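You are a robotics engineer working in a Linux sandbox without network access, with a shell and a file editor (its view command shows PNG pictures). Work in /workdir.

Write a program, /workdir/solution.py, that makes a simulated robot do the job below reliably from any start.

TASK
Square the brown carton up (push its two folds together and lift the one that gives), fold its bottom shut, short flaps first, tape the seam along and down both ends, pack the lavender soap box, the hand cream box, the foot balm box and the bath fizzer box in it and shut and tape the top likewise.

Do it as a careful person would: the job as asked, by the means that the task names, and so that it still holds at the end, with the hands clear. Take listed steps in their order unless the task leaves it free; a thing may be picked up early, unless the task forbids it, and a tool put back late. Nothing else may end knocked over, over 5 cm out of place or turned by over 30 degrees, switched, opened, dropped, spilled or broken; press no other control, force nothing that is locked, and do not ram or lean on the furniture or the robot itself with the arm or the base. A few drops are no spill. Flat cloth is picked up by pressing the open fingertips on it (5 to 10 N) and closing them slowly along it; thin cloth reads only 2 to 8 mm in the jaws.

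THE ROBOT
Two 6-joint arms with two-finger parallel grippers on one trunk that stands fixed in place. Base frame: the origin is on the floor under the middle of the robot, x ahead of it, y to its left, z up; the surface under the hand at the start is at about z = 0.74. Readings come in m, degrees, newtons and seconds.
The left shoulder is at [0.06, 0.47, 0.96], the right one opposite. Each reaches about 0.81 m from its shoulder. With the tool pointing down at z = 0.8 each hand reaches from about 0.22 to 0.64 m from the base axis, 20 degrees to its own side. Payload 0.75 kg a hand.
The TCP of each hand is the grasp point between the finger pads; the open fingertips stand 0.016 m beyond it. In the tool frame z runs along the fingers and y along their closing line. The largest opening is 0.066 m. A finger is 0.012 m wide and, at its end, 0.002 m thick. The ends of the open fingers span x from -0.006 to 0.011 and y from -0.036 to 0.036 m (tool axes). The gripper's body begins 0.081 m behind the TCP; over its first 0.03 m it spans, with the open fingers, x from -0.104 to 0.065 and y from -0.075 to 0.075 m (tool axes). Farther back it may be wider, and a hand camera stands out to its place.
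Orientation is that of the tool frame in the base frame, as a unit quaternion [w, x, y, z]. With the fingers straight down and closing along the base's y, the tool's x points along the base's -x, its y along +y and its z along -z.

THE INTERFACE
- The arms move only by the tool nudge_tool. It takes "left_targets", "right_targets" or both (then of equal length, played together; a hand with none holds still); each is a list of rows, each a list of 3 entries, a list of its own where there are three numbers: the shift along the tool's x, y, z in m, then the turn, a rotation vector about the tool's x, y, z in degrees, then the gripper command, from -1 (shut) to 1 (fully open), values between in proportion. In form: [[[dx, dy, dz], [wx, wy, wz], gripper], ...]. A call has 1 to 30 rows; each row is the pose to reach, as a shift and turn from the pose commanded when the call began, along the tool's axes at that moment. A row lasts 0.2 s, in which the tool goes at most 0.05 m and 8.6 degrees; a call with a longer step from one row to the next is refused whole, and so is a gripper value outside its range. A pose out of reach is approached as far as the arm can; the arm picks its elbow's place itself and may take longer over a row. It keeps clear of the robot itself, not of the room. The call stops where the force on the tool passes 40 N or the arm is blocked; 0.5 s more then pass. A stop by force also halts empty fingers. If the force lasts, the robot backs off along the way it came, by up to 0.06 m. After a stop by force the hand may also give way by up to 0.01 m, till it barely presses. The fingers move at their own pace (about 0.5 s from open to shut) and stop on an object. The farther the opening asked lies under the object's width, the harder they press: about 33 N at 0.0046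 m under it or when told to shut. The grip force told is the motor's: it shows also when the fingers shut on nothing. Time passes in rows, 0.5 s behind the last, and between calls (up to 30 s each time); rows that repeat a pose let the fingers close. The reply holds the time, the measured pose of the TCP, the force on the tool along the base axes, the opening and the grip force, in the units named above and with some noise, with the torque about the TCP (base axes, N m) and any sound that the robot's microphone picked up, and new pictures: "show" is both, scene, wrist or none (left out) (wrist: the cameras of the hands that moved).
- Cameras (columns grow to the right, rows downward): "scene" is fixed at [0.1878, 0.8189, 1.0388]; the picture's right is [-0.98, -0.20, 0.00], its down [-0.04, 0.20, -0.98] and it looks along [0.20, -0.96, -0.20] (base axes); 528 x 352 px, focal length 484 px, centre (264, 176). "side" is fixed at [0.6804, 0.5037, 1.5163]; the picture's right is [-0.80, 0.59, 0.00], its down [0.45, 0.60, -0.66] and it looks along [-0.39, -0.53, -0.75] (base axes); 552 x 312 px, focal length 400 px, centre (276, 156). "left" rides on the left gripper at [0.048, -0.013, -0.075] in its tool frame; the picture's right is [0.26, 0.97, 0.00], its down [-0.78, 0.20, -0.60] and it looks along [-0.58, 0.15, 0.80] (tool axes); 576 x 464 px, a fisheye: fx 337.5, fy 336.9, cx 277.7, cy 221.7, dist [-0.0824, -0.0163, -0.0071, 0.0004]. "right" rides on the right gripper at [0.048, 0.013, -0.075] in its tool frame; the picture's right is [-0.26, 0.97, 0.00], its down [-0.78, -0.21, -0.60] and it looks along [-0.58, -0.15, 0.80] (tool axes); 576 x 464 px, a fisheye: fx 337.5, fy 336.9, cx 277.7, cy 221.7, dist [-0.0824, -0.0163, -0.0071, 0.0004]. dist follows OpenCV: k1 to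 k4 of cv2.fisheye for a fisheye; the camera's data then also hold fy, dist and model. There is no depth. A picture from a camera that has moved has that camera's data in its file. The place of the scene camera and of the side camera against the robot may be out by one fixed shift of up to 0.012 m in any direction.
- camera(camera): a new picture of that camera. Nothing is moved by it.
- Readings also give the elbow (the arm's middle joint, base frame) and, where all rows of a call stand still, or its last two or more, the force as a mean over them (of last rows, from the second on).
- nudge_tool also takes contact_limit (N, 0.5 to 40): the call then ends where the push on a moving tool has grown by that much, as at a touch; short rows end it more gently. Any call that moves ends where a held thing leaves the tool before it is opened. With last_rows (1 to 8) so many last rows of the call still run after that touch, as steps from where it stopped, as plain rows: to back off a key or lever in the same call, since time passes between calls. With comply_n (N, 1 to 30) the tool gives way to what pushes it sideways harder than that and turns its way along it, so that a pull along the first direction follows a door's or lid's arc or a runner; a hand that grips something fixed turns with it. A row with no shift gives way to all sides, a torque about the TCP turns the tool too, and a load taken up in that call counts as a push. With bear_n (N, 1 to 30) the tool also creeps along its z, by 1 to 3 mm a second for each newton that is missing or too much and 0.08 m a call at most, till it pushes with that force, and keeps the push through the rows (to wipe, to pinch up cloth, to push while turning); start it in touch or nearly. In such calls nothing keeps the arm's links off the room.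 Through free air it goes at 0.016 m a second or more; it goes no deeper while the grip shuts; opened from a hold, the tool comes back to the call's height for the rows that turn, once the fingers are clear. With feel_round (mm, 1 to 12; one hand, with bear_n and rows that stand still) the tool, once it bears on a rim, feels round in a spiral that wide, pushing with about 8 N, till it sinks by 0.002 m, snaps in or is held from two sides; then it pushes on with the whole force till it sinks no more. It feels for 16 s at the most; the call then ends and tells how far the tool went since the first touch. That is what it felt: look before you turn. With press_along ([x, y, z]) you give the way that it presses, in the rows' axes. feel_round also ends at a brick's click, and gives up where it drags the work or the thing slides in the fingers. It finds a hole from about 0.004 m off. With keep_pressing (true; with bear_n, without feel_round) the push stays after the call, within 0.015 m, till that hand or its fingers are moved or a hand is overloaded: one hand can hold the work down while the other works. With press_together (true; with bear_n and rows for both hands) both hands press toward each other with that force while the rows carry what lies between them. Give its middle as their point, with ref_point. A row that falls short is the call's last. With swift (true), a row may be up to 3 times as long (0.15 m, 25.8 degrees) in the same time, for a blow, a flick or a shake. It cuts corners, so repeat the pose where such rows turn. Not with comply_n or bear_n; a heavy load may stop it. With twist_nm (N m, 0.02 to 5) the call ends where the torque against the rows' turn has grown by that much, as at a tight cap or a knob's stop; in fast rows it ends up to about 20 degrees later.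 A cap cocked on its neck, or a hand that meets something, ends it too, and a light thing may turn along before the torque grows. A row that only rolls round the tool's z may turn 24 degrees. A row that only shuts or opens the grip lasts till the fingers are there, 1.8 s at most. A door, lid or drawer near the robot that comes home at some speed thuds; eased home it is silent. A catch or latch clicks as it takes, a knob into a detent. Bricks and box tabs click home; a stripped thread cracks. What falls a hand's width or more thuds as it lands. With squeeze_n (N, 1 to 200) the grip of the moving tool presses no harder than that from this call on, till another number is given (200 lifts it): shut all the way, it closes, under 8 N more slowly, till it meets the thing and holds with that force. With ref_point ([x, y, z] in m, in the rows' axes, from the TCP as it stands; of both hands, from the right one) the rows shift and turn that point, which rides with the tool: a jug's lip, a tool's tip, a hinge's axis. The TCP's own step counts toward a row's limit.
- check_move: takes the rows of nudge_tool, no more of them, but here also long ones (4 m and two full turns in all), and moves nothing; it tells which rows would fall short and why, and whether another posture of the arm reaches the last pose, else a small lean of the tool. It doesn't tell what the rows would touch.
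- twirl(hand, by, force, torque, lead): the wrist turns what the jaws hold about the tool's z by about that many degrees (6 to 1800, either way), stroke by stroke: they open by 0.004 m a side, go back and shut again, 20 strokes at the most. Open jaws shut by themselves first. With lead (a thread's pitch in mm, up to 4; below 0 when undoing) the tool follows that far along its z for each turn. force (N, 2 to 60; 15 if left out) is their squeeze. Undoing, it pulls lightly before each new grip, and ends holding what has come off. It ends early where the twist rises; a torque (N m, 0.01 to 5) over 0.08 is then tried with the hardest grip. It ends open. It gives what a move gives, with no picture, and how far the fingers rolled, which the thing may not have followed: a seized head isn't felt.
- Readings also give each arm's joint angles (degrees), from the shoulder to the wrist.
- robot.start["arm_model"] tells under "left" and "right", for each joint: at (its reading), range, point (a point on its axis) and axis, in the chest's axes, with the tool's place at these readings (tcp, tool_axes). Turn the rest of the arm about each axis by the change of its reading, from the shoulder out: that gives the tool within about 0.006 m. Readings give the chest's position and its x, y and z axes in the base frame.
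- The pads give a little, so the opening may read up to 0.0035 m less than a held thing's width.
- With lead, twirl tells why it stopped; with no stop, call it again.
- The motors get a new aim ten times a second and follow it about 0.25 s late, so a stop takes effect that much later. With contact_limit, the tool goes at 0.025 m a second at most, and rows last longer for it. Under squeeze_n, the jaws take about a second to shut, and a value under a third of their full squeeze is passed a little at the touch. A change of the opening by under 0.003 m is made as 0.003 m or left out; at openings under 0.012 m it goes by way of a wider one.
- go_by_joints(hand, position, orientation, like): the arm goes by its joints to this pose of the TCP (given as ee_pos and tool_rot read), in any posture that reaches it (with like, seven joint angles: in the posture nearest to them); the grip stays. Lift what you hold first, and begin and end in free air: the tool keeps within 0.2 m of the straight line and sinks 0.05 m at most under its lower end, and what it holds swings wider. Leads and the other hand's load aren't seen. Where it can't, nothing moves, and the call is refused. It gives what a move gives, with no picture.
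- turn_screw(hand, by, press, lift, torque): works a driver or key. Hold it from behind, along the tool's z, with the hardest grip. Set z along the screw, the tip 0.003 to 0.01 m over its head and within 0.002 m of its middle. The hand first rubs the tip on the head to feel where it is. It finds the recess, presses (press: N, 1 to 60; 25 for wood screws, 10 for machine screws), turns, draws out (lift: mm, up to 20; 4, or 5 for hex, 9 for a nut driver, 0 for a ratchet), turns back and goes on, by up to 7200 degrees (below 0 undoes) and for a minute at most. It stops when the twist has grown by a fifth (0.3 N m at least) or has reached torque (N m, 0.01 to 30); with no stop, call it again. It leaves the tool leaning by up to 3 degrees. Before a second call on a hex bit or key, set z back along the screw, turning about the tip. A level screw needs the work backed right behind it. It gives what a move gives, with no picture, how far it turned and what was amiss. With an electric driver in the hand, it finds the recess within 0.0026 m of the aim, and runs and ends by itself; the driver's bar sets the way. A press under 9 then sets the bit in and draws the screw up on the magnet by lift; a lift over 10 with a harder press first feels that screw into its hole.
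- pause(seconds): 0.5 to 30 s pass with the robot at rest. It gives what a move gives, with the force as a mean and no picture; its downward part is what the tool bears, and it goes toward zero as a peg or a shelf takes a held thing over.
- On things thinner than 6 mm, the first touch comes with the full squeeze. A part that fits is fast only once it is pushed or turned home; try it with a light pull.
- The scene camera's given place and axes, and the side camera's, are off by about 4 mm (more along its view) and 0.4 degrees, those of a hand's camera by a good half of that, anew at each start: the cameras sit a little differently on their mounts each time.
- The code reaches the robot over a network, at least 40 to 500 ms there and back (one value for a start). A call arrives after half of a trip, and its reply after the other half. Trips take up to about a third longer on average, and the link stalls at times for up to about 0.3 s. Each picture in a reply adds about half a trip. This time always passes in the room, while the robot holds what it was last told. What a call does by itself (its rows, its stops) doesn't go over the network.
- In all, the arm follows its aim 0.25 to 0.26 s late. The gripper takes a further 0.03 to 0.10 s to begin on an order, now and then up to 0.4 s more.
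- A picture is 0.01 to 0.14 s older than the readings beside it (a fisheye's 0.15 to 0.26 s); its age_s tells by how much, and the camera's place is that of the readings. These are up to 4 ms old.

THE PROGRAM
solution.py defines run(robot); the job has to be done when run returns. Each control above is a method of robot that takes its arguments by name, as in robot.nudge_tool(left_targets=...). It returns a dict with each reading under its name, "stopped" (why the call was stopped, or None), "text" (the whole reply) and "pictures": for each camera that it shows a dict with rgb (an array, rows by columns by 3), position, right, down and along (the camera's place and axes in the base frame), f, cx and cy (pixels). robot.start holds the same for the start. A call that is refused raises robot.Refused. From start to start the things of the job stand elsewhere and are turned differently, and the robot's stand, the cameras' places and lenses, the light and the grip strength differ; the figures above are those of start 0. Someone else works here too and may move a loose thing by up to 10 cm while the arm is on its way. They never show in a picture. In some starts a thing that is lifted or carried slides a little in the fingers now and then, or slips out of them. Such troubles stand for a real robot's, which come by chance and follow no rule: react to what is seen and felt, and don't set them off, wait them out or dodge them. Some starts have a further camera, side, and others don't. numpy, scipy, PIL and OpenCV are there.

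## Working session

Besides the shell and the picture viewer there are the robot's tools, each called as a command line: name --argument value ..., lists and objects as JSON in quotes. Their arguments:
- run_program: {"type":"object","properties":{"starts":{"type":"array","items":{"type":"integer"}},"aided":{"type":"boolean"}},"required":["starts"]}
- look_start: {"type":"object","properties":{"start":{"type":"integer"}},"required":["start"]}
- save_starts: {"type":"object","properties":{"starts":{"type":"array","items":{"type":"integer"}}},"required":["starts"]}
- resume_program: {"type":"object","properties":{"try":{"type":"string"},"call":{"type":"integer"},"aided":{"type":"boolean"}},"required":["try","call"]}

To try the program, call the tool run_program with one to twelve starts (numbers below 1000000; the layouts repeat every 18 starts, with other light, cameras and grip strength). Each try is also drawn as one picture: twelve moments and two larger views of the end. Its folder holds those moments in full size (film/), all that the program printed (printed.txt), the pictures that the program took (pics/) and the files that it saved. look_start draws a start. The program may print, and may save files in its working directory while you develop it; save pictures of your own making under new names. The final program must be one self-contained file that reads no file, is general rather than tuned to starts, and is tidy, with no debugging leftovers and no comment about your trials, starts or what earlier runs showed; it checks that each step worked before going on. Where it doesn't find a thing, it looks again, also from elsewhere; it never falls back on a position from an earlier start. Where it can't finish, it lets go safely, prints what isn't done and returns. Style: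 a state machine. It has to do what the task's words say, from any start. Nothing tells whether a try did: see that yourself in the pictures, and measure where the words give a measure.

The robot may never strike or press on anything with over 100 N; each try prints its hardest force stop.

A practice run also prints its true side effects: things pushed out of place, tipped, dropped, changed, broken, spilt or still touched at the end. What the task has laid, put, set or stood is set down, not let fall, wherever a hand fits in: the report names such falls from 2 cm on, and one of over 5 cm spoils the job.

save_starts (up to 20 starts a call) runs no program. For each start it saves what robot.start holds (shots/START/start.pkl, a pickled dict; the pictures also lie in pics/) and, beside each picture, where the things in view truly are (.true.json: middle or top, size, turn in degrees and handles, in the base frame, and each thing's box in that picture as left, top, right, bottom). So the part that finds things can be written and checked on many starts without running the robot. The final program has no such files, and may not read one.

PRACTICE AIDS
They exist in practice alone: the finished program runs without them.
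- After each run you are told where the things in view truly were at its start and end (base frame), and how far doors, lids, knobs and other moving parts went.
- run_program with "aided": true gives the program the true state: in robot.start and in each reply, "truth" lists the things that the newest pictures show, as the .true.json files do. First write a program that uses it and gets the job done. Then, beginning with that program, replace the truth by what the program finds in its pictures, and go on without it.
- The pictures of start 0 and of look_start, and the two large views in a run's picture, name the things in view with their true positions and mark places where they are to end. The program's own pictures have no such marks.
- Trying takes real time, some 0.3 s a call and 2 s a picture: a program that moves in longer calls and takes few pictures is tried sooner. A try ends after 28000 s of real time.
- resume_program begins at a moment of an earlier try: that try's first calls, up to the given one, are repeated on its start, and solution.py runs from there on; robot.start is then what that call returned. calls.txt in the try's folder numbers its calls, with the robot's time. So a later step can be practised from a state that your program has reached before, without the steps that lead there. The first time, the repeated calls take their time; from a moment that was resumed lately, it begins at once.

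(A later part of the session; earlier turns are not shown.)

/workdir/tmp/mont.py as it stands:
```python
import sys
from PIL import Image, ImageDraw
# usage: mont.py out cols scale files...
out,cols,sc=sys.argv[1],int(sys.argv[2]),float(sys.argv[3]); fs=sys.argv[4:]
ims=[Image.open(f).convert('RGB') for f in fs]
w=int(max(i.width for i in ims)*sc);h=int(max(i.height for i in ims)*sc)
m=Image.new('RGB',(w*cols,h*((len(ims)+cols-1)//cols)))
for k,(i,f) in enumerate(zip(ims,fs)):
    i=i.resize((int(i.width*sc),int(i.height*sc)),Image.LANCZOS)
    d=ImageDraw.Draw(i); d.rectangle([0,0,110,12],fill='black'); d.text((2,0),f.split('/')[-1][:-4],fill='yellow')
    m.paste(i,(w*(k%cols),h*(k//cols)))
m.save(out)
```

run_program --starts '[62,63,65,66,67,68,69,70,71,89]' --aided false

```text
start 62: the program ran to its end; ended at 2344 s after 1120 calls; force stops 2, the hardest at 47 N; side effects: none; picture: runs/114_start62/film.png
truly, at the start (base frame, m): lavender soap box middle [0.605, 0.171, 0.759], turned 156.0 degrees; brown carton inside top [0.463, -0.235, 0.813], turned -73.0 degrees; hand cream box middle [0.565, 0.095, 0.761], turned 156.0 degrees; foot balm box middle [0.48, 0.231, 0.758], turned 156.0 degrees; bath fizzer box middle [0.439, 0.156, 0.769], turned 156.0 degrees; brown carton left bottom flap middle [0.418, -0.218, 0.748], turned to 0.0 degrees (shut 90.0, open 0.0); brown carton front bottom flap middle [0.423, -0.248, 0.742], turned to 0.0 degrees (shut 90.0, open 0.0); brown carton left wall middle [0.497, -0.194, 0.748], turned to 2.0 degrees (shut 90.0, open 0.0); brown carton left top flap middle [0.576, -0.169, 0.748], turned to 0.0 degrees (shut 90.0, open 0.0); brown carton back bottom flap middle [0.464, -0.381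, 0.751], turned to 0.0 degrees (shut 90.0, open 0.0); brown carton front top flap middle [0.589, -0.197, 0.742], turned to 0.0 degrees (shut 90.0, open 0.0); brown carton back wall middle [0.547, -0.356, 0.751], turned to 178.0 degrees (shut 90.0, open 0.0); brown carton right bottom flap middle [0.477, -0.409, 0.744], turned to -0.0 degrees (shut 90.0, open 0.0); brown carton right wall middle [0.556, -0.385, 0.744], turned to 2.0 degrees (shut 90.0, open 0.0); brown carton back top flap middle [0.63, -0.331, 0.751], turned to 0.0 degrees (shut 90.0, open 0.0)
truly, at the end (base frame, m): brown carton middle [0.389, -0.192, 0.792], turned 165.0 degrees; lavender soap box middle [0.456, -0.155, 0.762], turned 77.0 degrees; hand cream box middle [0.423, -0.083, 0.764], turned -14.0 degrees; foot balm box middle [0.349, -0.128, 0.761], turned 74.0 degrees; bath fizzer box middle [0.402, -0.14, 0.768], turned 166.0 degrees; brown carton front top flap middle [0.399, -0.158, 0.843], turned to 90.3 degrees (shut 90.0, open 0.0); tape gun middle [0.537, -0.587, 0.769], turned 12.0 degrees; brown carton right top flap middle [0.342, -0.103, 0.838], turned to 92.5 degrees (shut 90.0, open 0.0); brown carton left top flap middle [0.468, -0.141, 0.839], turned to 90.4 degrees (shut 90.0, open 0.0); brown carton back top flap middle [0.411, -0.086, 0.843], turned to 90.4 degrees (shut 90.0, open 0.0); brown carton front bottom flap middle [0.399, -0.158, 0.742], turned to 90.0 degrees (shut 90.0, open 0.0); brown carton right wall middle [0.307, -0.095, 0.792], turned to 87.2 degrees (shut 90.0, open 0.0)
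truly, parts that move: brown carton left bottom flap turns from 90 (shut) to 0 (open) degrees: 0 at the start, 0 to 166.4 on the way, 89.7 at the end; brown carton front bottom flap turns from 90 (shut) to 0 (open) degrees: 0 at the start, -2.7 to 90.9 on the way, 90 at the end; brown carton left wall turns from 90 (shut) to 0 (open) degrees: 2 at the start, 2 to 135 on the way, 87.2 at the end; brown carton left top flap turns from 90 (shut) to 0 (open) degrees: 0 at the start, 0 to 144.9 on the way, 90.4 at the end; brown carton back bottom flap turns from 90 (shut) to 0 (open) degrees: 0 at the start, -6.6 to 90.8 on the way, 90 at the end; brown carton front top flap turns from 90 (shut) to 0 (open) degrees: 0 at the start, -153.9 to 90.5 on the way, 90.3 at the end; brown carton back wall turns from 90 (shut) to 0 (open) degrees: 178 at the start, 45 to 178 on the way, 92.8 at the end; brown carton right bottom flap turns from 90 (shut) to 0 (open) degrees: -0 at the start, -0 to 172 on the way, 89.7 at the end
survey
calibrate
take stock
clear tray
align flat
sight flat
open flat
straighten
  failed: the hands were stopped: stopped in row 3 (right hand): the force on the tool passed its limit at 41 N (the readings are from after the stop); the commanded pose is now the measured one
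draw back
look again
align flat
sight flat
open flat
straighten
  failed: the hands were stopped: stopped in row 5 (right hand): the force on the tool passed its limit at 47 N (the readings are from after the stop); the commanded pose is now the measured one
draw back
look again
align flat
sight flat
open flat
straighten
stand up
fold short flaps
  failed: the left hand cannot reach [ 0.35  -0.014  1.009]
draw back
look again
fold short flaps
bend long flaps
fold long flaps
fetch gun
tape
  failed: no tape comes off the roll on the seam
draw back
look again
bend long flaps
fold long flaps
fetch gun
tape
tape end
return gun
check tape
turn over
spread flaps
pick box
set box
pick box
set box
pick box
set box
pick box
set box
fold short flaps
bend long flaps
fold long flaps
fetch gun
tape
tape end
return gun
check tape
clear carton
check gun
return tray
finish

start 63: the program ran to its end; ended at 1409 s after 665 calls; force stops 0; side effects: none; picture: runs/114_start63/film.png
truly, at the start (base frame, m): brown carton middle [0.348, -0.218, 0.742], turned -80.0 degrees; lavender soap box middle [0.432, 0.017, 0.759], turned 102.0 degrees; brown carton inside top [0.304, -0.225, 0.813], turned -80.0 degrees; hand cream box middle [0.348, 0.004, 0.761], turned 102.0 degrees; foot balm box middle [0.408, 0.152, 0.758], turned 102.0 degrees; bath fizzer box middle [0.323, 0.142, 0.769], turned 102.0 degrees; brown carton back top flap middle [0.456, -0.342, 0.751], turned to 0.0 degrees (shut 90.0, open 0.0); brown carton back wall middle [0.371, -0.356, 0.751], turned to 178.0 degrees (shut 90.0, open 0.0); brown carton front top flap middle [0.433, -0.204, 0.742], turned to 0.0 degrees (shut 90.0, open 0.0); brown carton left top flap middle [0.424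, -0.175, 0.748], turned to 0.0 degrees (shut 90.0, open 0.0); brown carton left wall middle [0.343, -0.188, 0.748], turned to 2.0 degrees (shut 90.0, open 0.0); brown carton back bottom flap middle [0.286, -0.37, 0.751], turned to 0.0 degrees (shut 90.0, open 0.0); brown carton front bottom flap middle [0.263, -0.232, 0.742], turned to 0.0 degrees (shut 90.0, open 0.0); brown carton left bottom flap middle [0.262, -0.202, 0.748], turned to 0.0 degrees (shut 90.0, open 0.0); carton leaflet middle [0.679, -0.205, 0.873], turned -109.0 degrees; tape gun middle [0.451, -0.531, 0.769], turned 6.0 degrees
truly, at the end (base frame, m): brown carton middle [0.343, -0.276, 0.792], turned 165.0 degrees; lavender soap box middle [0.412, -0.241, 0.762], turned 76.0 degrees; brown carton inside top [0.361, -0.206, 0.748], turned 165.0 degrees; hand cream box middle [0.372, -0.167, 0.764], turned -14.0 degrees; foot balm box middle [0.298, -0.211, 0.761], turned 75.0 degrees; bath fizzer box middle [0.352, -0.225, 0.768], turned 74.0 degrees; brown carton front top flap middle [0.352, -0.241, 0.843], turned to 90.3 degrees (shut 90.0, open 0.0); brown carton left top flap middle [0.422, -0.224, 0.839], turned to 90.3 degrees (shut 90.0, open 0.0); brown carton right top flap middle [0.295, -0.188, 0.838], turned to 91.7 degrees (shut 90.0, open 0.0); tape gun middle [0.454, -0.53, 0.769], turned 6.0 degrees; brown carton back top flap middle [0.365, -0.17, 0.843], turned to 90.4 degrees (shut 90.0, open 0.0); brown carton left wall middle [0.457, -0.231, 0.792], turned to 87.8 degrees (shut 90.0, open 0.0); brown carton right wall middle [0.26, -0.18, 0.792], turned to 87.8 degrees (shut 90.0, open 0.0); brown carton front bottom flap middle [0.352, -0.241, 0.742], turned to 90.0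 degrees (shut 90.0, open 0.0); brown carton left bottom flap middle [0.422, -0.224, 0.745], turned to 89.7 degrees (shut 90.0, open 0.0); brown carton back wall middle [0.374, -0.136, 0.792], turned to 92.2 degrees (shut 90.0, open 0.0)
truly, parts that move: brown carton back top flap turns from 90 (shut) to 0 (open) degrees: 0 at the start, -151.8 to 90.4 on the way, 90.4 at the end; brown carton back wall turns from 90 (shut) to 0 (open) degrees: 178 at the start, 45 to 178 on the way, 92.2 at the end; brown carton front top flap turns from 90 (shut) to 0 (open) degrees: 0 at the start, -152.1 to 90.4 on the way, 90.3 at the end; brown carton left top flap turns from 90 (shut) to 0 (open) degrees: 0 at the start, 0 to 144.5 on the way, 90.3 at the end; brown carton left wall turns from 90 (shut) to 0 (open) degrees: 2 at the start, 2 to 135 on the way, 87.8 at the end; brown carton back bottom flap turns from 90 (shut) to 0 (open) degrees: 0 at the start, -7.5 to 90.6 on the way, 90 at the end; brown carton front bottom flap turns from 90 (shut) to 0 (open) degrees: 0 at the start, 0 to 90.5 on the way, 90 at the end; brown carton left bottom flap turns from 90 (shut) to 0 (open) degrees: 0 at the start, 0 to 154.3 on the way, 89.7 at the end
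survey
calibrate
take stock
clear tray
align flat
sight flat
open flat
straighten
stand up
fold short flaps
bend long flaps
fold long flaps
fetch gun
tape
tape end
return gun
check tape
turn over
spread flaps
pick box
set box
pick box
set box
pick box
set box
pick box
set box
fold short flaps
bend long flaps
fold long flaps
fetch gun
tape
tape end
return gun
check tape
clear carton
check gun
return tray
finish

start 65: the program ran to its end; ended at 1472 s after 720 calls; force stops 0; side effects: none; picture: runs/114_start65/film.png
truly, at the start (base frame, m): lavender soap box middle [0.397, 0.185, 0.759], turned 29.0 degrees; brown carton inside top [0.465, -0.063, 0.813], turned -143.0 degrees; hand cream box middle [0.361, 0.263, 0.761], turned 29.0 degrees; foot balm box middle [0.52, 0.247, 0.758], turned 29.0 degrees; bath fizzer box middle [0.486, 0.326, 0.769], turned 29.0 degrees; brown carton back bottom flap middle [0.328, -0.113, 0.751], turned to 0.0 degrees (shut 90.0, open 0.0); brown carton right bottom flap middle [0.306, -0.134, 0.744], turned to -0.0 degrees (shut 90.0, open 0.0); grey gift tray middle [0.437, 0.253, 0.746], turned 29.0 degrees; brown carton back wall middle [0.38, -0.182, 0.751], turned to 178.0 degrees (shut 90.0, open 0.0); brown carton right wall middle [0.356, -0.2, 0.744], turned to 2.0 degrees (shut 90.0, open 0.0); brown carton left bottom flap middle [0.467, -0.014, 0.748], turned to 0.0 degrees (shut 90.0, open 0.0); brown carton front bottom flap middle [0.44, -0.029, 0.742], turned to 0.0 degrees (shut 90.0, open 0.0); brown carton back top flap middle [0.432, -0.251, 0.751], turned to 0.0 degrees (shut 90.0, open 0.0); brown carton right top flap middle [0.405, -0.266, 0.744], turned to -0.0 degrees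 (shut 90.0, open 0.0); brown carton left wall middle [0.516, -0.08, 0.748], turned to 2.0 degrees (shut 90.0, open 0.0); brown carton front top flap middle [0.544, -0.167, 0.742], turned to 0.0 degrees (shut 90.0, open 0.0)
truly, at the end (base frame, m): brown carton middle [0.363, -0.174, 0.792], turned 162.0 degrees; lavender soap box middle [0.431, -0.144, 0.762], turned 73.0 degrees; brown carton inside top [0.384, -0.106, 0.748], turned 162.0 degrees; hand cream box middle [0.397, -0.068, 0.764], turned -17.0 degrees; foot balm box middle [0.323, -0.106, 0.761], turned 74.0 degrees; bath fizzer box middle [0.373, -0.125, 0.768], turned -17.0 degrees; tape gun middle [0.461, -0.508, 0.769], turned -7.0 degrees; grey gift tray middle [0.436, 0.267, 0.746], turned 29.0 degrees; brown carton front top flap middle [0.373, -0.14, 0.843], turned to 90.3 degrees (shut 90.0, open 0.0); brown carton left top flap middle [0.444, -0.126, 0.839], turned to 90.4 degrees (shut 90.0, open 0.0); brown carton right top flap middle [0.319, -0.084, 0.838], turned to 91.8 degrees (shut 90.0, open 0.0); brown carton back top flap middle [0.39, -0.07, 0.843], turned to 90.4 degrees (shut 90.0, open 0.0); brown carton left wall middle [0.479, -0.136, 0.792], turned to 87.7 degrees (shut 90.0, open 0.0)
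truly, parts that move: brown carton back bottom flap turns from 90 (shut) to 0 (open) degrees: 0 at the start, -7.3 to 90.5 on the way, 90 at the end; brown carton right bottom flap turns from 90 (shut) to 0 (open) degrees: -0 at the start, -0 to 162.7 on the way, 89.7 at the end; brown carton back wall turns from 90 (shut) to 0 (open) degrees: 178 at the start, 45 to 178 on the way, 92.3 at the end; brown carton right wall turns from 90 (shut) to 0 (open) degrees: 2 at the start, 2 to 135 on the way, 87.7 at the end; brown carton left bottom flap turns from 90 (shut) to 0 (open) degrees: 0 at the start, 0 to 159.2 on the way, 89.7 at the end; brown carton front bottom flap turns from 90 (shut) to 0 (open) degrees: 0 at the start, -2.6 to 90.6 on the way, 90.2 at the end; brown carton back top flap turns from 90 (shut) to 0 (open) degrees: 0 at the start, -154.4 to 90.4 on the way, 90.4 at the end; brown carton right top flap turns from 90 (shut) to 0 (open) degrees: -0 at the start, -0 to 153.3 on the way, 91.8 at the end
survey
calibrate
take stock
clear tray
align flat
sight flat
open flat
straighten
stand up
fold short flaps
bend long flaps
fold long flaps
fetch gun
tape
tape end
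return gun
check tape
turn over
spread flaps
pick box
set box
pick box
set box
pick box
set box
pick box
set box
fold short flaps
bend long flaps
fold long flaps
fetch gun
tape
  failed: no tape comes off the roll on the seam
draw back
look again
bend long flaps
fold long flaps
fetch gun
tape
tape end
return gun
check tape
clear carton
check gun
return tray
finish

start 66: the program ran to its end; ended at 1508 s after 733 calls; force stops 0; side effects: none; picture: runs/114_start66/film.png
truly, at the start (base frame, m): brown carton middle [0.438, -0.116, 0.742], turned -71.0 degrees; lavender soap box middle [0.349, 0.136, 0.759], turned 19.0 degrees; brown carton inside top [0.396, -0.13, 0.813], turned -71.0 degrees; hand cream box middle [0.327, 0.218, 0.761], turned 19.0 degrees; foot balm box middle [0.481, 0.176, 0.758], turned 19.0 degrees; bath fizzer box middle [0.461, 0.259, 0.769], turned 19.0 degrees; brown carton left bottom flap middle [0.351, -0.114, 0.748], turned to 0.0 degrees (shut 90.0, open 0.0); brown carton front bottom flap middle [0.357, -0.144, 0.742], turned to 0.0 degrees (shut 90.0, open 0.0); brown carton left wall middle [0.429, -0.087, 0.748], turned to 2.0 degrees (shut 90.0, open 0.0); brown carton back bottom flap middle [0.402, -0.276, 0.751], turned to 0.0 degrees (shut 90.0, open 0.0); grey gift tray middle [0.4, 0.196, 0.746], turned 19.0 degrees; brown carton left top flap middle [0.507, -0.06, 0.748], turned to 0.0 degrees (shut 90.0, open 0.0); brown carton back wall middle [0.484, -0.248, 0.751], turned to 178.0 degrees (shut 90.0, open 0.0); brown carton right bottom flap middle [0.416, -0.303, 0.744], turned to -0.0 degrees (shut 90.0, open 0.0); brown carton front top flap middle [0.52, -0.088, 0.742], turned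 to 0.0 degrees (shut 90.0, open 0.0); brown carton right wall middle [0.494, -0.277, 0.744], turned to 2.0 degrees (shut 90.0, open 0.0)
truly, at the end (base frame, m): brown carton middle [0.352, -0.177, 0.792], turned 160.0 degrees; lavender soap box middle [0.416, -0.147, 0.762], turned 70.0 degrees; brown carton inside top [0.377, -0.109, 0.748], turned 160.0 degrees; hand cream box middle [0.386, -0.066, 0.764], turned -21.0 degrees; foot balm box middle [0.31, -0.109, 0.761], turned 70.0 degrees; bath fizzer box middle [0.364, -0.127, 0.77], turned -21.0 degrees; tape gun middle [0.45, -0.575, 0.769], turned -2.0 degrees; brown carton front top flap middle [0.365, -0.143, 0.843], turned to 90.3 degrees (shut 90.0, open 0.0); grey gift tray middle [0.401, 0.196, 0.746], turned 19.0 degrees; brown carton left top flap middle [0.436, -0.133, 0.838], turned to 91.8 degrees (shut 90.0, open 0.0); brown carton right top flap middle [0.313, -0.084, 0.837], turned to 93.5 degrees (shut 90.0, open 0.0); brown carton left wall middle [0.47, -0.143, 0.792], turned to 87.2 degrees (shut 90.0, open 0.0); brown carton back top flap middle [0.384, -0.073, 0.843], turned to 90.4 degrees (shut 90.0, open 0.0); brown carton front bottom flap middle [0.365, -0.143, 0.742], turned to 90.0 degrees (shut 90.0, open 0.0)
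truly, parts that move: brown carton left bottom flap turns from 90 (shut) to 0 (open) degrees: 0 at the start, 0 to 152.9 on the way, 89.7 at the end; brown carton front bottom flap turns from 90 (shut) to 0 (open) degrees: 0 at the start, -2 to 90.5 on the way, 90 at the end; brown carton left wall turns from 90 (shut) to 0 (open) degrees: 2 at the start, 2 to 131.7 on the way, 87.2 at the end; brown carton back bottom flap turns from 90 (shut) to 0 (open) degrees: 0 at the start, -10.1 to 90.7 on the way, 90 at the end; brown carton left top flap turns from 90 (shut) to 0 (open) degrees: 0 at the start, 0 to 149.6 on the way, 91.8 at the end; brown carton back wall turns from 90 (shut) to 0 (open) degrees: 178 at the start, 48.3 to 178 on the way, 92.8 at the end; brown carton right bottom flap turns from 90 (shut) to 0 (open) degrees: -0 at the start, -0 to 172 on the way, 89.7 at the end; brown carton front top flap turns from 90 (shut) to 0 (open) degrees: 0 at the start, -153.6 to 90.6 on the way, 90.3 at the end
survey
calibrate
take stock
clear tray
align flat
sight flat
open flat
straighten
stand up
fold short flaps
bend long flaps
fold long flaps
fetch gun
tape
tape end
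return gun
check tape
turn over
spread flaps
pick box
set box
  failed: the left hand was stopped on its way: stopped in row 6 (left hand): the held thing left the tool; the commanded pose is now the measured one
draw back
look again
pick box
set box
pick box
set box
pick box
set box
pick box
set box
fold short flaps
bend long flaps
fold long flaps
fetch gun
tape
tape end
return gun
check tape
clear carton
check gun
return tray
finish

start 67: the program ran to its end; ended at 1675 s after 685 calls; force stops 0; side effects: none; picture: runs/114_start67/film.png
truly, at the start (base frame, m): brown carton middle [0.417, -0.182, 0.742], turned -105.0 degrees; lavender soap box middle [0.458, 0.134, 0.759], turned 140.0 degrees; brown carton inside top [0.374, -0.17, 0.813], turned -105.0 degrees; hand cream box middle [0.399, 0.072, 0.761], turned 140.0 degrees; foot balm box middle [0.355, 0.226, 0.758], turned 140.0 degrees; bath fizzer box middle [0.294, 0.166, 0.769], turned 140.0 degrees; brown carton left wall middle [0.425, -0.153, 0.748], turned to 2.0 degrees (shut 90.0, open 0.0); brown carton left bottom flap middle [0.345, -0.131, 0.748], turned to 0.0 degrees (shut 90.0, open 0.0); brown carton front bottom flap middle [0.333, -0.16, 0.742], turned to 0.0 degrees (shut 90.0, open 0.0); grey gift tray middle [0.38, 0.146, 0.746], turned 140.0 degrees; brown carton back wall middle [0.38, -0.317, 0.751], turned to 178.0 degrees (shut 90.0, open 0.0); brown carton back bottom flap middle [0.297, -0.295, 0.751], turned to 0.0 degrees (shut 90.0, open 0.0); brown carton left top flap middle [0.504, -0.174, 0.748], turned to 0.0 degrees (shut 90.0, open 0.0); brown carton front top flap middle [0.5, -0.205, 0.742], turned to 0.0 degrees (shut 90.0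, open 0.0); brown carton back top flap middle [0.464, -0.34, 0.751], turned to 0.0 degrees (shut 90.0, open 0.0); carton leaflet middle [0.665, -0.189, 0.873], turned -90.0 degrees
truly, at the end (base frame, m): brown carton middle [0.359, -0.17, 0.792], turned 155.0 degrees; lavender soap box middle [0.43, -0.15, 0.762], turned 67.0 degrees; brown carton inside top [0.389, -0.104, 0.748], turned 155.0 degrees; hand cream box middle [0.403, -0.067, 0.764], turned -25.0 degrees; foot balm box middle [0.323, -0.1, 0.761], turned 67.0 degrees; bath fizzer box middle [0.376, -0.123, 0.768], turned 66.0 degrees; tape gun middle [0.525, -0.513, 0.769], turned 5.0 degrees; brown carton front top flap middle [0.374, -0.137, 0.843], turned to 90.2 degrees (shut 90.0, open 0.0); brown carton left top flap middle [0.446, -0.132, 0.839], turned to 90.4 degrees (shut 90.0, open 0.0); grey gift tray middle [0.381, 0.162, 0.746], turned 139.0 degrees; brown carton right top flap middle [0.326, -0.074, 0.838], turned to 92.2 degrees (shut 90.0, open 0.0); brown carton left wall middle [0.479, -0.145, 0.792], turned to 87.3 degrees (shut 90.0, open 0.0); brown carton back top flap middle [0.398, -0.069, 0.843], turned to 90.4 degrees (shut 90.0, open 0.0); brown carton front bottom flap middle [0.374, -0.137, 0.742], turned to 90.0 degrees (shut 90.0, open 0.0)
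truly, parts that move: brown carton left wall turns from 90 (shut) to 0 (open) degrees: 2 at the start, 2 to 135 on the way, 87.3 at the end; brown carton left bottom flap turns from 90 (shut) to 0 (open) degrees: 0 at the start, 0 to 158.9 on the way, 89.7 at the end; brown carton front bottom flap turns from 90 (shut) to 0 (open) degrees: 0 at the start, 0 to 90.6 on the way, 90 at the end; brown carton back wall turns from 90 (shut) to 0 (open) degrees: 178 at the start, 45 to 178 on the way, 92.7 at the end; brown carton back bottom flap turns from 90 (shut) to 0 (open) degrees: 0 at the start, -8 to 90.5 on the way, 90 at the end; brown carton left top flap turns from 90 (shut) to 0 (open) degrees: 0 at the start, 0 to 149.4 on the way, 90.4 at the end; brown carton front top flap turns from 90 (shut) to 0 (open) degrees: 0 at the start, -150.9 to 90.4 on the way, 90.2 at the end; brown carton back top flap turns from 90 (shut) to 0 (open) degrees: 0 at the start, -153.7 to 90.4 on the way, 90.4 at the end
survey
calibrate
take stock
clear tray
align flat
sight flat
open flat
straighten
stand up
fold short flaps
bend long flaps
fold long flaps
fetch gun
tape
tape end
return gun
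check tape
turn over
spread flaps
pick box
set box
pick box
set box
pick box
set box
pick box
set box
fold short flaps
bend long flaps
fold long flaps
fetch gun
tape
tape end
return gun
check tape
clear carton
check gun
return tray
finish

start 68: the program ran to its end; ended at 462 s after 219 calls; force stops 0; side effects: care tray was pushed out of place; picture: runs/114_start68/film.png
truly, at the start (base frame, m): brown carton middle [0.365, -0.209, 0.742], turned -107.0 degrees; lavender soap box middle [0.522, 0.079, 0.759], turned 95.0 degrees; brown carton inside top [0.323, -0.196, 0.813], turned -107.0 degrees; hand cream box middle [0.437, 0.078, 0.761], turned 95.0 degrees; foot balm box middle [0.516, 0.217, 0.758], turned 95.0 degrees; bath fizzer box middle [0.431, 0.218, 0.769], turned 95.0 degrees; brown carton left bottom flap middle [0.295, -0.156, 0.748], turned to 0.0 degrees (shut 90.0, open 0.0); brown carton left wall middle [0.374, -0.18, 0.748], turned to 2.0 degrees (shut 90.0, open 0.0); brown carton front bottom flap middle [0.283, -0.184, 0.742], turned to 0.0 degrees (shut 90.0, open 0.0); brown carton left top flap middle [0.453, -0.203, 0.748], turned to 0.0 degrees (shut 90.0, open 0.0); grey gift tray middle [0.477, 0.144, 0.746], turned 95.0 degrees; brown carton front top flap middle [0.448, -0.233, 0.742], turned to 0.0 degrees (shut 90.0, open 0.0); brown carton back bottom flap middle [0.243, -0.318, 0.751], turned to 0.0 degrees (shut 90.0, open 0.0); brown carton back wall middle [0.325, -0.343, 0.751], turned to 178.0 degrees (shut 90.0, open 0.0); brown carton back top flap middle [0.408, -0.368, 0.751], turned to 0.0 degrees (shut 90.0, open 0.0); red pajama shorts middle [0.689, 0.11, 0.773], its own corners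 (two of the hem, then the upper outer ends) [[0.643, 0.121, 0.741], [0.652, -0.009, 0.741], [0.756, -0.008, 0.746], [0.782, 0.14, 0.742]], the middle of its top edge [0.709, 0.035, 0.741], 18% lying open
truly, at the end (base frame, m): brown carton middle [0.365, -0.209, 0.742], turned -107.0 degrees; lavender soap box middle [0.46, 0.166, 0.759], turned 95.0 degrees; brown carton inside top [0.323, -0.196, 0.813], turned -107.0 degrees; hand cream box middle [0.375, 0.164, 0.761], turned 95.0 degrees; foot balm box middle [0.453, 0.304, 0.758], turned 95.0 degrees; bath fizzer box middle [0.367, 0.304, 0.769], turned 95.0 degrees; brown carton back wall middle [0.325, -0.343, 0.751], turned to 178.0 degrees (shut 90.0, open 0.0); brown carton back top flap middle [0.408, -0.368, 0.751], turned to 0.0 degrees (shut 90.0, open 0.0); brown carton back bottom flap middle [0.243, -0.318, 0.751], turned to 0.0 degrees (shut 90.0, open 0.0); tape gun middle [0.355, -0.647, 0.769], turned -5.0 degrees; grey gift tray middle [0.414, 0.23, 0.746], turned 95.0 degrees; brown carton front top flap middle [0.448, -0.233, 0.742], turned to 0.0 degrees (shut 90.0, open 0.0); brown carton front bottom flap middle [0.283, -0.184, 0.742], turned to 0.0 degrees (shut 90.0, open 0.0); brown carton left wall middle [0.374, -0.18, 0.748], turned to 2.0 degrees (shut 90.0, open 0.0); brown carton left top flap middle [0.453, -0.203, 0.748], turned to 0.0 degrees (shut 90.0, open 0.0); brown carton left bottom flap middle [0.295, -0.156, 0.748], turned to 0.0 degrees (shut 90.0, open 0.0)
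truly, parts that move: brown carton left bottom flap turns from 90 (shut) to 0 (open) degrees: 0 at the start, 0 to 0 on the way, 0 at the end; brown carton left wall turns from 90 (shut) to 0 (open) degrees: 2 at the start, 2 to 2 on the way, 2 at the end; brown carton front bottom flap turns from 90 (shut) to 0 (open) degrees: 0 at the start, 0 to 0 on the way, 0 at the end; brown carton left top flap turns from 90 (shut) to 0 (open) degrees: 0 at the start, 0 to 0 on the way, 0 at the end; brown carton front top flap turns from 90 (shut) to 0 (open) degrees: 0 at the start, 0 to 0 on the way, 0 at the end; brown carton back bottom flap turns from 90 (shut) to 0 (open) degrees: 0 at the start, 0 to 0 on the way, 0 at the end; brown carton back wall turns from 90 (shut) to 0 (open) degrees: 178 at the start, 178 to 178 on the way, 178 at the end; brown carton back top flap turns from 90 (shut) to 0 (open) degrees: 0 at the start, 0 to 0 on the way, 0 at the end
survey
calibrate
take stock
clear tray
  failed: the tray does not show
draw back
look again
  failed: the tray does not show
draw back
look again
  failed: the tray does not show
draw back
look again
  failed: the tray does not show
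draw back
look again
  failed: the tray does not show
give up
Not done: squaring the carton; shutting and taping the bottom; packing the lavender soap box; packing the hand cream box; packing the foot balm box; packing the bath fizzer box; shutting and taping the top; putting the tray back

start 69: the program ran to its end; ended at 678 s after 298 calls; force stops 0; side effects: none; picture: runs/114_start69/film.png
truly, at the start (base frame, m): lavender soap box middle [0.518, 0.241, 0.759], turned 88.0 degrees; brown carton inside top [0.361, -0.107, 0.813], turned -85.0 degrees; hand cream box middle [0.433, 0.25, 0.761], turned 88.0 degrees; foot balm box middle [0.528, 0.378, 0.758], turned 88.0 degrees; bath fizzer box middle [0.444, 0.39, 0.769], turned 88.0 degrees; brown carton left bottom flap middle [0.32, -0.081, 0.748], turned to 0.0 degrees (shut 90.0, open 0.0); brown carton left wall middle [0.403, -0.073, 0.748], turned to 2.0 degrees (shut 90.0, open 0.0); brown carton front bottom flap middle [0.319, -0.111, 0.742], turned to 0.0 degrees (shut 90.0, open 0.0); brown carton left top flap middle [0.485, -0.066, 0.748], turned to 0.0 degrees (shut 90.0, open 0.0); brown carton front top flap middle [0.491, -0.096, 0.742], turned to 0.0 degrees (shut 90.0, open 0.0); brown carton back bottom flap middle [0.332, -0.251, 0.751], turned to 0.0 degrees (shut 90.0, open 0.0); brown carton back wall middle [0.418, -0.243, 0.751], turned to 178.0 degrees (shut 90.0, open 0.0); brown carton right wall middle [0.421, -0.273, 0.744], turned to 2.0 degrees (shut 90.0, open 0.0); brown carton back top flap middle [0.504, -0.235, 0.751], turned to 0.0 degrees (shut 90.0, open 0.0); carton leaflet middle [0.735, -0.074, 0.873], turned -84.0 degrees; tape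 gun middle [0.435, -0.445, 0.769], turned -5.0 degrees
truly, at the end (base frame, m): brown carton middle [0.416, -0.011, 0.742], turned -70.0 degrees; lavender soap box middle [0.518, 0.241, 0.759], turned 88.0 degrees; brown carton inside top [0.374, -0.027, 0.813], turned -70.0 degrees; hand cream box middle [0.433, 0.25, 0.761], turned 88.0 degrees; foot balm box middle [0.528, 0.378, 0.758], turned 88.0 degrees; bath fizzer box middle [0.444, 0.39, 0.769], turned 88.0 degrees; tape gun middle [0.435, -0.445, 0.769], turned -5.0 degrees; grey gift tray middle [0.481, 0.31, 0.746], turned 88.0 degrees; brown carton right bottom flap middle [0.39, -0.18, 0.793], turned to -0.2 degrees (shut 90.0, open 0.0); brown carton back bottom flap middle [0.368, -0.131, 0.847], turned to 0.3 degrees (shut 90.0, open 0.0); brown carton right wall middle [0.467, -0.151, 0.793], turned to 46.7 degrees (shut 90.0, open 0.0); brown carton back wall middle [0.449, -0.101, 0.847], turned to 133.3 degrees (shut 90.0, open 0.0)
truly, parts that move: brown carton left bottom flap turns from 90 (shut) to 0 (open) degrees: 0 at the start, 0 to 0 on the way, 0 at the end; brown carton left wall turns from 90 (shut) to 0 (open) degrees: 2 at the start, 2 to 96.3 on the way, 46.7 at the end; brown carton front bottom flap turns from 90 (shut) to 0 (open) degrees: 0 at the start, 0 to 0.8 on the way, 0.6 at the end; brown carton left top flap turns from 90 (shut) to 0 (open) degrees: 0 at the start, 0 to 0 on the way, -0 at the end; brown carton front top flap turns from 90 (shut) to 0 (open) degrees: 0 at the start, 0 to 1 on the way, 0.6 at the end; brown carton back bottom flap turns from 90 (shut) to 0 (open) degrees: 0 at the start, 0 to 0.3 on the way, 0.3 at the end; brown carton back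 wall turns from 90 (shut) to 0 (open) degrees: 178 at the start, 83.7 to 178 on the way, 133.3 at the end; brown carton right wall turns from 90 (shut) to 0 (open) degrees: 2 at the start, 2 to 96.3 on the way, 46.7 at the end
survey
calibrate
take stock
clear tray
align flat
sight flat
open flat
straighten
  failed: the left hand cannot reach [0.353 0.169 0.913]
draw back
look again
straighten
  failed: the left hand cannot reach [0.353 0.161 0.913]
draw back
look again
straighten
  failed: the left hand cannot reach [0.349 0.173 0.913]
draw back
look again
straighten
  failed: the left hand cannot reach [0.348 0.181 0.913]
give up
Not done: squaring the carton; shutting and taping the bottom; packing the lavender soap box; packing the hand cream box; packing the foot balm box; packing the bath fizzer box; shutting and taping the top

start 70: the program ran to its end; ended at 1351 s after 643 calls; force stops 0; side effects: none; picture: runs/114_start70/film.png
truly, at the start (base frame, m): brown carton middle [0.377, -0.169, 0.742], turned -87.0 degrees; lavender soap box middle [0.367, 0.251, 0.759], turned -112.0 degrees; brown carton inside top [0.333, -0.172, 0.813], turned -87.0 degrees; hand cream box middle [0.443, 0.213, 0.761], turned -112.0 degrees; foot balm box middle [0.31, 0.125, 0.758], turned -112.0 degrees; bath fizzer box middle [0.385, 0.085, 0.769], turned -112.0 degrees; brown carton left bottom flap middle [0.293, -0.143, 0.748], turned to 0.0 degrees (shut 90.0, open 0.0); brown carton left wall middle [0.376, -0.139, 0.748], turned to 2.0 degrees (shut 90.0, open 0.0); brown carton front bottom flap middle [0.291, -0.174, 0.742], turned to 0.0 degrees (shut 90.0, open 0.0); brown carton left top flap middle [0.458, -0.135, 0.748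], turned to 0.0 degrees (shut 90.0, open 0.0); brown carton front top flap middle [0.464, -0.165, 0.742], turned to 0.0 degrees (shut 90.0, open 0.0); brown carton back bottom flap middle [0.298, -0.313, 0.751], turned to 0.0 degrees (shut 90.0, open 0.0); brown carton back wall middle [0.384, -0.309, 0.751], turned to 178.0 degrees (shut 90.0, open 0.0); grey gift tray middle [0.378, 0.173, 0.746], turned -112.0 degrees; brown carton back top flap middle [0.47, -0.305, 0.751], turned to 0.0 degrees (shut 90.0, open 0.0)
truly, at the end (base frame, m): brown carton middle [0.361, -0.173, 0.792], turned 162.0 degrees; lavender soap box middle [0.43, -0.146, 0.762], turned -108.0 degrees; brown carton inside top [0.384, -0.105, 0.748], turned 162.0 degrees; hand cream box middle [0.397, -0.071, 0.764], turned 162.0 degrees; brown carton front top flap middle [0.373, -0.139, 0.843], turned to 90.3 degrees (shut 90.0, open 0.0); grey gift tray middle [0.381, 0.173, 0.746], turned -112.0 degrees; brown carton left top flap middle [0.444, -0.126, 0.839], turned to 90.5 degrees (shut 90.0, open 0.0); brown carton right top flap middle [0.319, -0.082, 0.838], turned to 91.7 degrees (shut 90.0, open 0.0); tape gun middle [0.575, -0.585, 0.769], turned -1.0 degrees; brown carton back top flap middle [0.391, -0.069, 0.843], turned to 90.4 degrees (shut 90.0, open 0.0); brown carton left wall middle [0.478, -0.136, 0.792], turned to 87.9 degrees (shut 90.0, open 0.0); brown carton front bottom flap middle [0.373, -0.139, 0.742], turned to 90.0 degrees (shut 90.0, open 0.0)
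truly, parts that move: brown carton left bottom flap turns from 90 (shut) to 0 (open) degrees: 0 at the start, 0 to 154.1 on the way, 89.7 at the end; brown carton left wall turns from 90 (shut) to 0 (open) degrees: 2 at the start, 2 to 135 on the way, 87.9 at the end; brown carton front bottom flap turns from 90 (shut) to 0 (open) degrees: 0 at the start, -1.3 to 90.4 on the way, 90 at the end; brown carton left top flap turns from 90 (shut) to 0 (open) degrees: 0 at the start, 0 to 144.2 on the way, 90.5 at the end; brown carton front top flap turns from 90 (shut) to 0 (open) degrees: 0 at the start, -153.7 to 90.4 on the way, 90.3 at the end; brown carton back bottom flap turns from 90 (shut) to 0 (open) degrees: 0 at the start, -6.9 to 90.6 on the way, 90 at the end; brown carton back wall turns from 90 (shut) to 0 (open) degrees: 178 at the start, 45 to 178 on the way, 92.1 at the end; brown carton back top flap turns from 90 (shut) to 0 (open) degrees: 0 at the start, -153.1 to 90.4 on the way, 90.4 at the end
survey
calibrate
take stock
clear tray
align flat
sight flat
open flat
straighten
stand up
fold short flaps
bend long flaps
fold long flaps
fetch gun
tape
tape end
return gun
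check tape
turn over
spread flaps
pick box
set box
pick box
set box
pick box
set box
pick box
set box
fold short flaps
bend long flaps
fold long flaps
fetch gun
tape
tape end
return gun
check tape
clear carton
check gun
return tray
finish

start 71: the program ran to its end; ended at 1456 s after 677 calls; force stops 0; side effects: none; picture: runs/114_start71/film.png
truly, at the start (base frame, m): lavender soap box middle [0.462, 0.116, 0.759], turned 159.0 degrees; brown carton inside top [0.388, -0.148, 0.813], turned -118.0 degrees; hand cream box middle [0.426, 0.039, 0.761], turned 159.0 degrees; foot balm box middle [0.336, 0.171, 0.758], turned 159.0 degrees; bath fizzer box middle [0.297, 0.095, 0.769], turned 159.0 degrees; grey gift tray middle [0.384, 0.104, 0.746], turned 159.0 degrees; brown carton back bottom flap middle [0.285, -0.251, 0.751], turned to 0.0 degrees (shut 90.0, open 0.0); brown carton front bottom flap middle [0.351, -0.128, 0.742], turned to 0.0 degrees (shut 90.0, open 0.0); brown carton left bottom flap middle [0.369, -0.103, 0.748], turned to 0.0 degrees (shut 90.0, open 0.0); brown carton right bottom flap middle [0.274, -0.279, 0.744], turned to -0.0 degrees (shut 90.0, open 0.0); brown carton back wall middle [0.361, -0.292, 0.751], turned to 178.0 degrees (shut 90.0, open 0.0); brown carton left wall middle [0.442, -0.142, 0.748], turned to 2.0 degrees (shut 90.0, open 0.0); brown carton right wall middle [0.346, -0.318, 0.744], turned to 2.0 degrees (shut 90.0, open 0.0); brown carton back top flap middle [0.437, -0.333, 0.751], turned to 0.0 degrees (shut 90.0, open 0.0); brown carton left top flap middle [0.514, -0.181, 0.748], turned to 0.0 degrees (shut 90.0, open 0.0); brown carton front top flap middle [0.503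, -0.21, 0.742], turned to 0.0 degrees (shut 90.0, open 0.0)
truly, at the end (base frame, m): brown carton middle [0.359, -0.188, 0.792], turned 163.0 degrees; lavender soap box middle [0.419, -0.157, 0.762], turned 71.0 degrees; brown carton inside top [0.38, -0.119, 0.748], turned 163.0 degrees; hand cream box middle [0.388, -0.08, 0.764], turned -17.0 degrees; foot balm box middle [0.31, -0.121, 0.761], turned 74.0 degrees; bath fizzer box middle [0.365, -0.132, 0.77], turned 163.0 degrees; tape gun middle [0.435, -0.52, 0.769], turned 12.0 degrees; brown carton front top flap middle [0.37, -0.154, 0.843], turned to 90.3 degrees (shut 90.0, open 0.0); brown carton left top flap middle [0.44, -0.139, 0.839], turned to 90.6 degrees (shut 90.0, open 0.0); brown carton right top flap middle [0.314, -0.097, 0.838], turned to 92.6 degrees (shut 90.0, open 0.0); brown carton back top flap middle [0.384, -0.083, 0.843], turned to 90.4 degrees (shut 90.0, open 0.0); brown carton front bottom flap middle [0.37, -0.154, 0.742], turned to 90.0 degrees (shut 90.0, open 0.0); brown carton left wall middle [0.474, -0.148, 0.792], turned to 87.2 degrees (shut 90.0, open 0.0); grey gift tray middle [0.387, 0.117, 0.746], turned 156.0 degrees; brown carton right wall middle [0.28, -0.088, 0.792], turned to 87.2 degrees (shut 90.0, open 0.0)
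truly, parts that move: brown carton back bottom flap turns from 90 (shut) to 0 (open) degrees: 0 at the start, -7.3 to 90.6 on the way, 90 at the end; brown carton front bottom flap turns from 90 (shut) to 0 (open) degrees: 0 at the start, -0.4 to 90.9 on the way, 90 at the end; brown carton left bottom flap turns from 90 (shut) to 0 (open) degrees: 0 at the start, 0 to 170 on the way, 89.7 at the end; brown carton right bottom flap turns from 90 (shut) to 0 (open) degrees: -0 at the start, -0 to 164.5 on the way, 89.7 at the end; brown carton back wall turns from 90 (shut) to 0 (open) degrees: 178 at the start, 45 to 178 on the way, 92.8 at the end; brown carton left wall turns from 90 (shut) to 0 (open) degrees: 2 at the start, 2 to 135 on the way, 87.2 at the end; brown carton right wall turns from 90 (shut) to 0 (open) degrees: 2 at the start, 2 to 135 on the way, 87.2 at the end; brown carton back top flap turns from 90 (shut) to 0 (open) degrees: 0 at the start, -157.3 to 90.4 on the way, 90.4 at the end
survey
calibrate
take stock
clear tray
align flat
sight flat
open flat
straighten
stand up
fold short flaps
bend long flaps
fold long flaps
fetch gun
tape
tape end
return gun
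check tape
turn over
spread flaps
pick box
set box
pick box
set box
pick box
set box
pick box
set box
fold short flaps
bend long flaps
fold long flaps
fetch gun
tape
tape end
return gun
check tape
clear carton
check gun
return tray
finish

start 89: the program ran to its end; ended at 1359 s after 627 calls; force stops 0; side effects: none; picture: runs/114_start89/film.png
truly, at the start (base frame, m): brown carton middle [0.427, -0.169, 0.742], turned -118.0 degrees; lavender soap box middle [0.462, 0.116, 0.759], turned 159.0 degrees; brown carton inside top [0.388, -0.148, 0.813], turned -118.0 degrees; hand cream box middle [0.426, 0.039, 0.761], turned 159.0 degrees; foot balm box middle [0.336, 0.171, 0.758], turned 159.0 degrees; bath fizzer box middle [0.297, 0.095, 0.769], turned 159.0 degrees; brown carton back wall middle [0.361, -0.292, 0.751], turned to 178.0 degrees (shut 90.0, open 0.0); brown carton back top flap middle [0.437, -0.333, 0.751], turned to 0.0 degrees (shut 90.0, open 0.0); brown carton back bottom flap middle [0.285, -0.251, 0.751], turned to 0.0 degrees (shut 90.0, open 0.0); grey gift tray middle [0.384, 0.104, 0.746], turned 159.0 degrees; brown carton front top flap middle [0.503, -0.21, 0.742], turned to 0.0 degrees (shut 90.0, open 0.0); brown carton left wall middle [0.442, -0.142, 0.748], turned to 2.0 degrees (shut 90.0, open 0.0); brown carton left top flap middle [0.514, -0.181, 0.748], turned to 0.0 degrees (shut 90.0, open 0.0); brown carton front bottom flap middle [0.351, -0.128, 0.742], turned to 0.0 degrees (shut 90.0, open 0.0); brown carton left bottom flap middle [0.369, -0.103, 0.748], turned to 0.0 degrees (shut 90.0, open 0.0); tape gun middle [0.433, -0.524, 0.769], turned 12.0 degrees
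truly, at the end (base frame, m): brown carton middle [0.365, -0.182, 0.792], turned 162.0 degrees; lavender soap box middle [0.427, -0.152, 0.762], turned 72.0 degrees; brown carton inside top [0.388, -0.114, 0.748], turned 162.0 degrees; hand cream box middle [0.393, -0.075, 0.764], turned -18.0 degrees; foot balm box middle [0.324, -0.119, 0.761], turned 71.0 degrees; bath fizzer box middle [0.376, -0.135, 0.77], turned 71.0 degrees; tape gun middle [0.436, -0.522, 0.769], turned 11.0 degrees; brown carton front top flap middle [0.377, -0.149, 0.843], turned to 90.3 degrees (shut 90.0, open 0.0); brown carton left top flap middle [0.447, -0.135, 0.839], turned to 90.5 degrees (shut 90.0, open 0.0); brown carton right top flap middle [0.323, -0.091, 0.838], turned to 91.9 degrees (shut 90.0, open 0.0); brown carton back top flap middle [0.393, -0.078, 0.843], turned to 90.4 degrees (shut 90.0, open 0.0); brown carton front bottom flap middle [0.377, -0.149, 0.742], turned to 90.0 degrees (shut 90.0, open 0.0); brown carton left wall middle [0.482, -0.145, 0.792], turned to 87.5 degrees (shut 90.0, open 0.0)
truly, parts that move: brown carton back wall turns from 90 (shut) to 0 (open) degrees: 178 at the start, 45 to 178 on the way, 92.5 at the end; brown carton back top flap turns from 90 (shut) to 0 (open) degrees: 0 at the start, -153.1 to 90.4 on the way, 90.4 at the end; brown carton back bottom flap turns from 90 (shut) to 0 (open) degrees: 0 at the start, -7 to 90.6 on the way, 90 at the end; brown carton front top flap turns from 90 (shut) to 0 (open) degrees: 0 at the start, -153.3 to 90.4 on the way, 90.3 at the end; brown carton left wall turns from 90 (shut) to 0 (open) degrees: 2 at the start, 2 to 135 on the way, 87.5 at the end; brown carton left top flap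 turns from 90 (shut) to 0 (open) degrees: 0 at the start, 0 to 149.4 on the way, 90.5 at the end; brown carton front bottom flap turns from 90 (shut) to 0 (open) degrees: 0 at the start, 0 to 90.6 on the way, 90 at the end; brown carton left bottom flap turns from 90 (shut) to 0 (open) degrees: 0 at the start, 0 to 155.4 on the way, 89.7 at the end
survey
calibrate
take stock
clear tray
align flat
sight flat
open flat
straighten
stand up
fold short flaps
bend long flaps
fold long flaps
fetch gun
tape
tape end
return gun
check tape
turn over
spread flaps
pick box
set box
pick box
set box
pick box
set box
pick box
set box
fold short flaps
bend long flaps
fold long flaps
fetch gun
tape
tape end
return gun
check tape
clear carton
check gun
return tray
finish
```

```bash
cd /workdir; cp solution.py tmp/solution_run114.py; ls runs/114_start68/pics | grep png | tr '\n' ' '; F=$(ls runs/114_start68/pics/*_left.png | tail -22 | head -9); python3 tmp/mont.py /tmp/m.png 3 0.7 $F; sed -n '/^def is_mat/,/^def plan_grid/p' src/30_camera.py | grep -v '^$'; grep -n "^MAT_COLOUR" src/*.py; sed -n '/^def find_edges/,/^def outline/p' src/30_camera.py
```

```text
000_left.png 000_right.png 000_scene.png 000_side.png 003_left.png 005_right.png 009_left.png 011_right.png 015_left.png 017_right.png 022_right.png 027_right.png 034_right.png 038_right.png 043_right.png 047_right.png 051_right.png 055_right.png 059_right.png 066_left.png 070_left.png 074_left.png 079_left.png 083_left.png 086_left.png 090_left.png 093_left.png 097_left.png 100_left.png 104_left.png 123_left.png 127_left.png 130_left.png 140_right.png 145_right.png 151_left.png 154_left.png 158_left.png 168_right.png 172_right.png 177_left.png 180_left.png 184_left.png 193_right.png 198_right.png 203_left.png 206_left.png 209_left.png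 219_right.png 223_right.png 228_left.png 231_left.png 234_left.png 242_right.png 245_right.png 248_right.png 251_left.png 255_left.png def is_mat(r, g, b):
    return np.minimum(g - r - 0.032, 0.16 - (g - r)) / 0.03
def is_surely_mat(r, g, b):
    return np.minimum(is_mat(r, g, b), (g - b + 0.005) / 0.015)
def is_not_mat(r, g, b):
    return -is_mat(r, g, b)
def is_card(r, g, b):
    return np.minimum((2 * r - g - b - 0.05) / 0.13, (g - b - 0.02) / 0.04)
def is_red(r, g, b):
    return np.minimum((r - 2 * g + b - 0.08) / 0.1, (r - b - 0.06) / 0.06)
def is_tape(r, g, b):
    return np.minimum((r - b - 0.25) / 0.1, (g - b - 0.05) / 0.05)
def is_handle(r, g, b):
    """1 for red, -1 for the table top, and in between for what may stand before the handle."""
    return 0.7 * np.clip(is_red(r, g, b), -1, 1) - 0.3 * np.clip(is_mat(r, g, b), -1, 1)
def is_gun(r, g, b):
    """1 for red and for tape, -1 for the table top, 0 for all else."""
    return (np.clip(np.maximum(is_red(r, g, b), is_tape(r, g, b) - 0.8), -1, 1) - np.clip(is_mat(r, g, b), -1, 1)) / 2
def is_flat_carton(r, g, b):
    """1 for card, -1 for the table top, 0 for all else."""
    return np.clip(3 * is_card(r, g, b), 0, 1) - np.clip(is_mat(r, g, b), 0, 1)
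def is_tray(r, g, b):
    """1 for pale grey, -1 for the table top and for card, 0 for all else."""
    pale = np.minimum((0.09 - np.abs(r - b)) / 0.03, (r + g + b - 0.92) / 0.015)
    return np.clip(pale, 0, 1) - np.clip(np.maximum(is_mat(r, g, b), is_card(r, g, b)), 0, 1)
# ---------------------------------------------------------------- outlines
def plan_grid(frame, reach, step, height):
src/30_camera.py:5:MAT_COLOUR = vec(105, 130, 118)
def find_edges(view, image, pixels, normal, span, least, colours=None):
    """The strongest fall of an image along each normal, within span pixels, and which of them are clear edges.

    With colours given, an edge is put where they change fastest within that fall."""
    steps = np.arange(-span - 2, span + 2.01, 0.5)
    lines = pixels[:, None] + steps[None, :, None] * normal[:, None]
    if len(pixels) == 0:
        return pixels, np.zeros(0, bool)
    values, seen = cv2.remap(image, lines.astype(np.float32), None, cv2.INTER_LINEAR), view.shows(lines)
    reach = 2 if colours is None else 6
    fall = (values[:, 6 - reach:len(steps) - 6 - reach] - values[:, 6 + reach:len(steps) - 6 + reach])
    fall *= seen[:, :-12] & seen[:, 12:]
    sharpness = fall
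    if colours is not None:
        tints = cv2.remap(colours, lines.astype(np.float32), None, cv2.INTER_LINEAR)
        sharpness = np.linalg.norm(tints[:, 4:-8] - tints[:, 8:-4], axis=2) * np.clip(fall / least - 0.5, 0, 1)
    best = (sharpness * (1 - 0.3 * np.abs(steps[6:-6]) / span)).argmax(1)
    inner, rows = np.clip(best, 1, fall.shape[1] - 2), np.arange(len(pixels))
    a, b, c = (sharpness[rows, inner + k] for k in (-1, 0, 1))
    offset = steps[inner + 6] + 0.5 * np.clip(0.5 * (a - c) / np.minimum(a - 2 * b + c, -1e-6), -1, 1)
    return pixels + offset[:, None] * normal, (best == inner) & (fall[rows, inner] > least)


def outline(view, parts):
```

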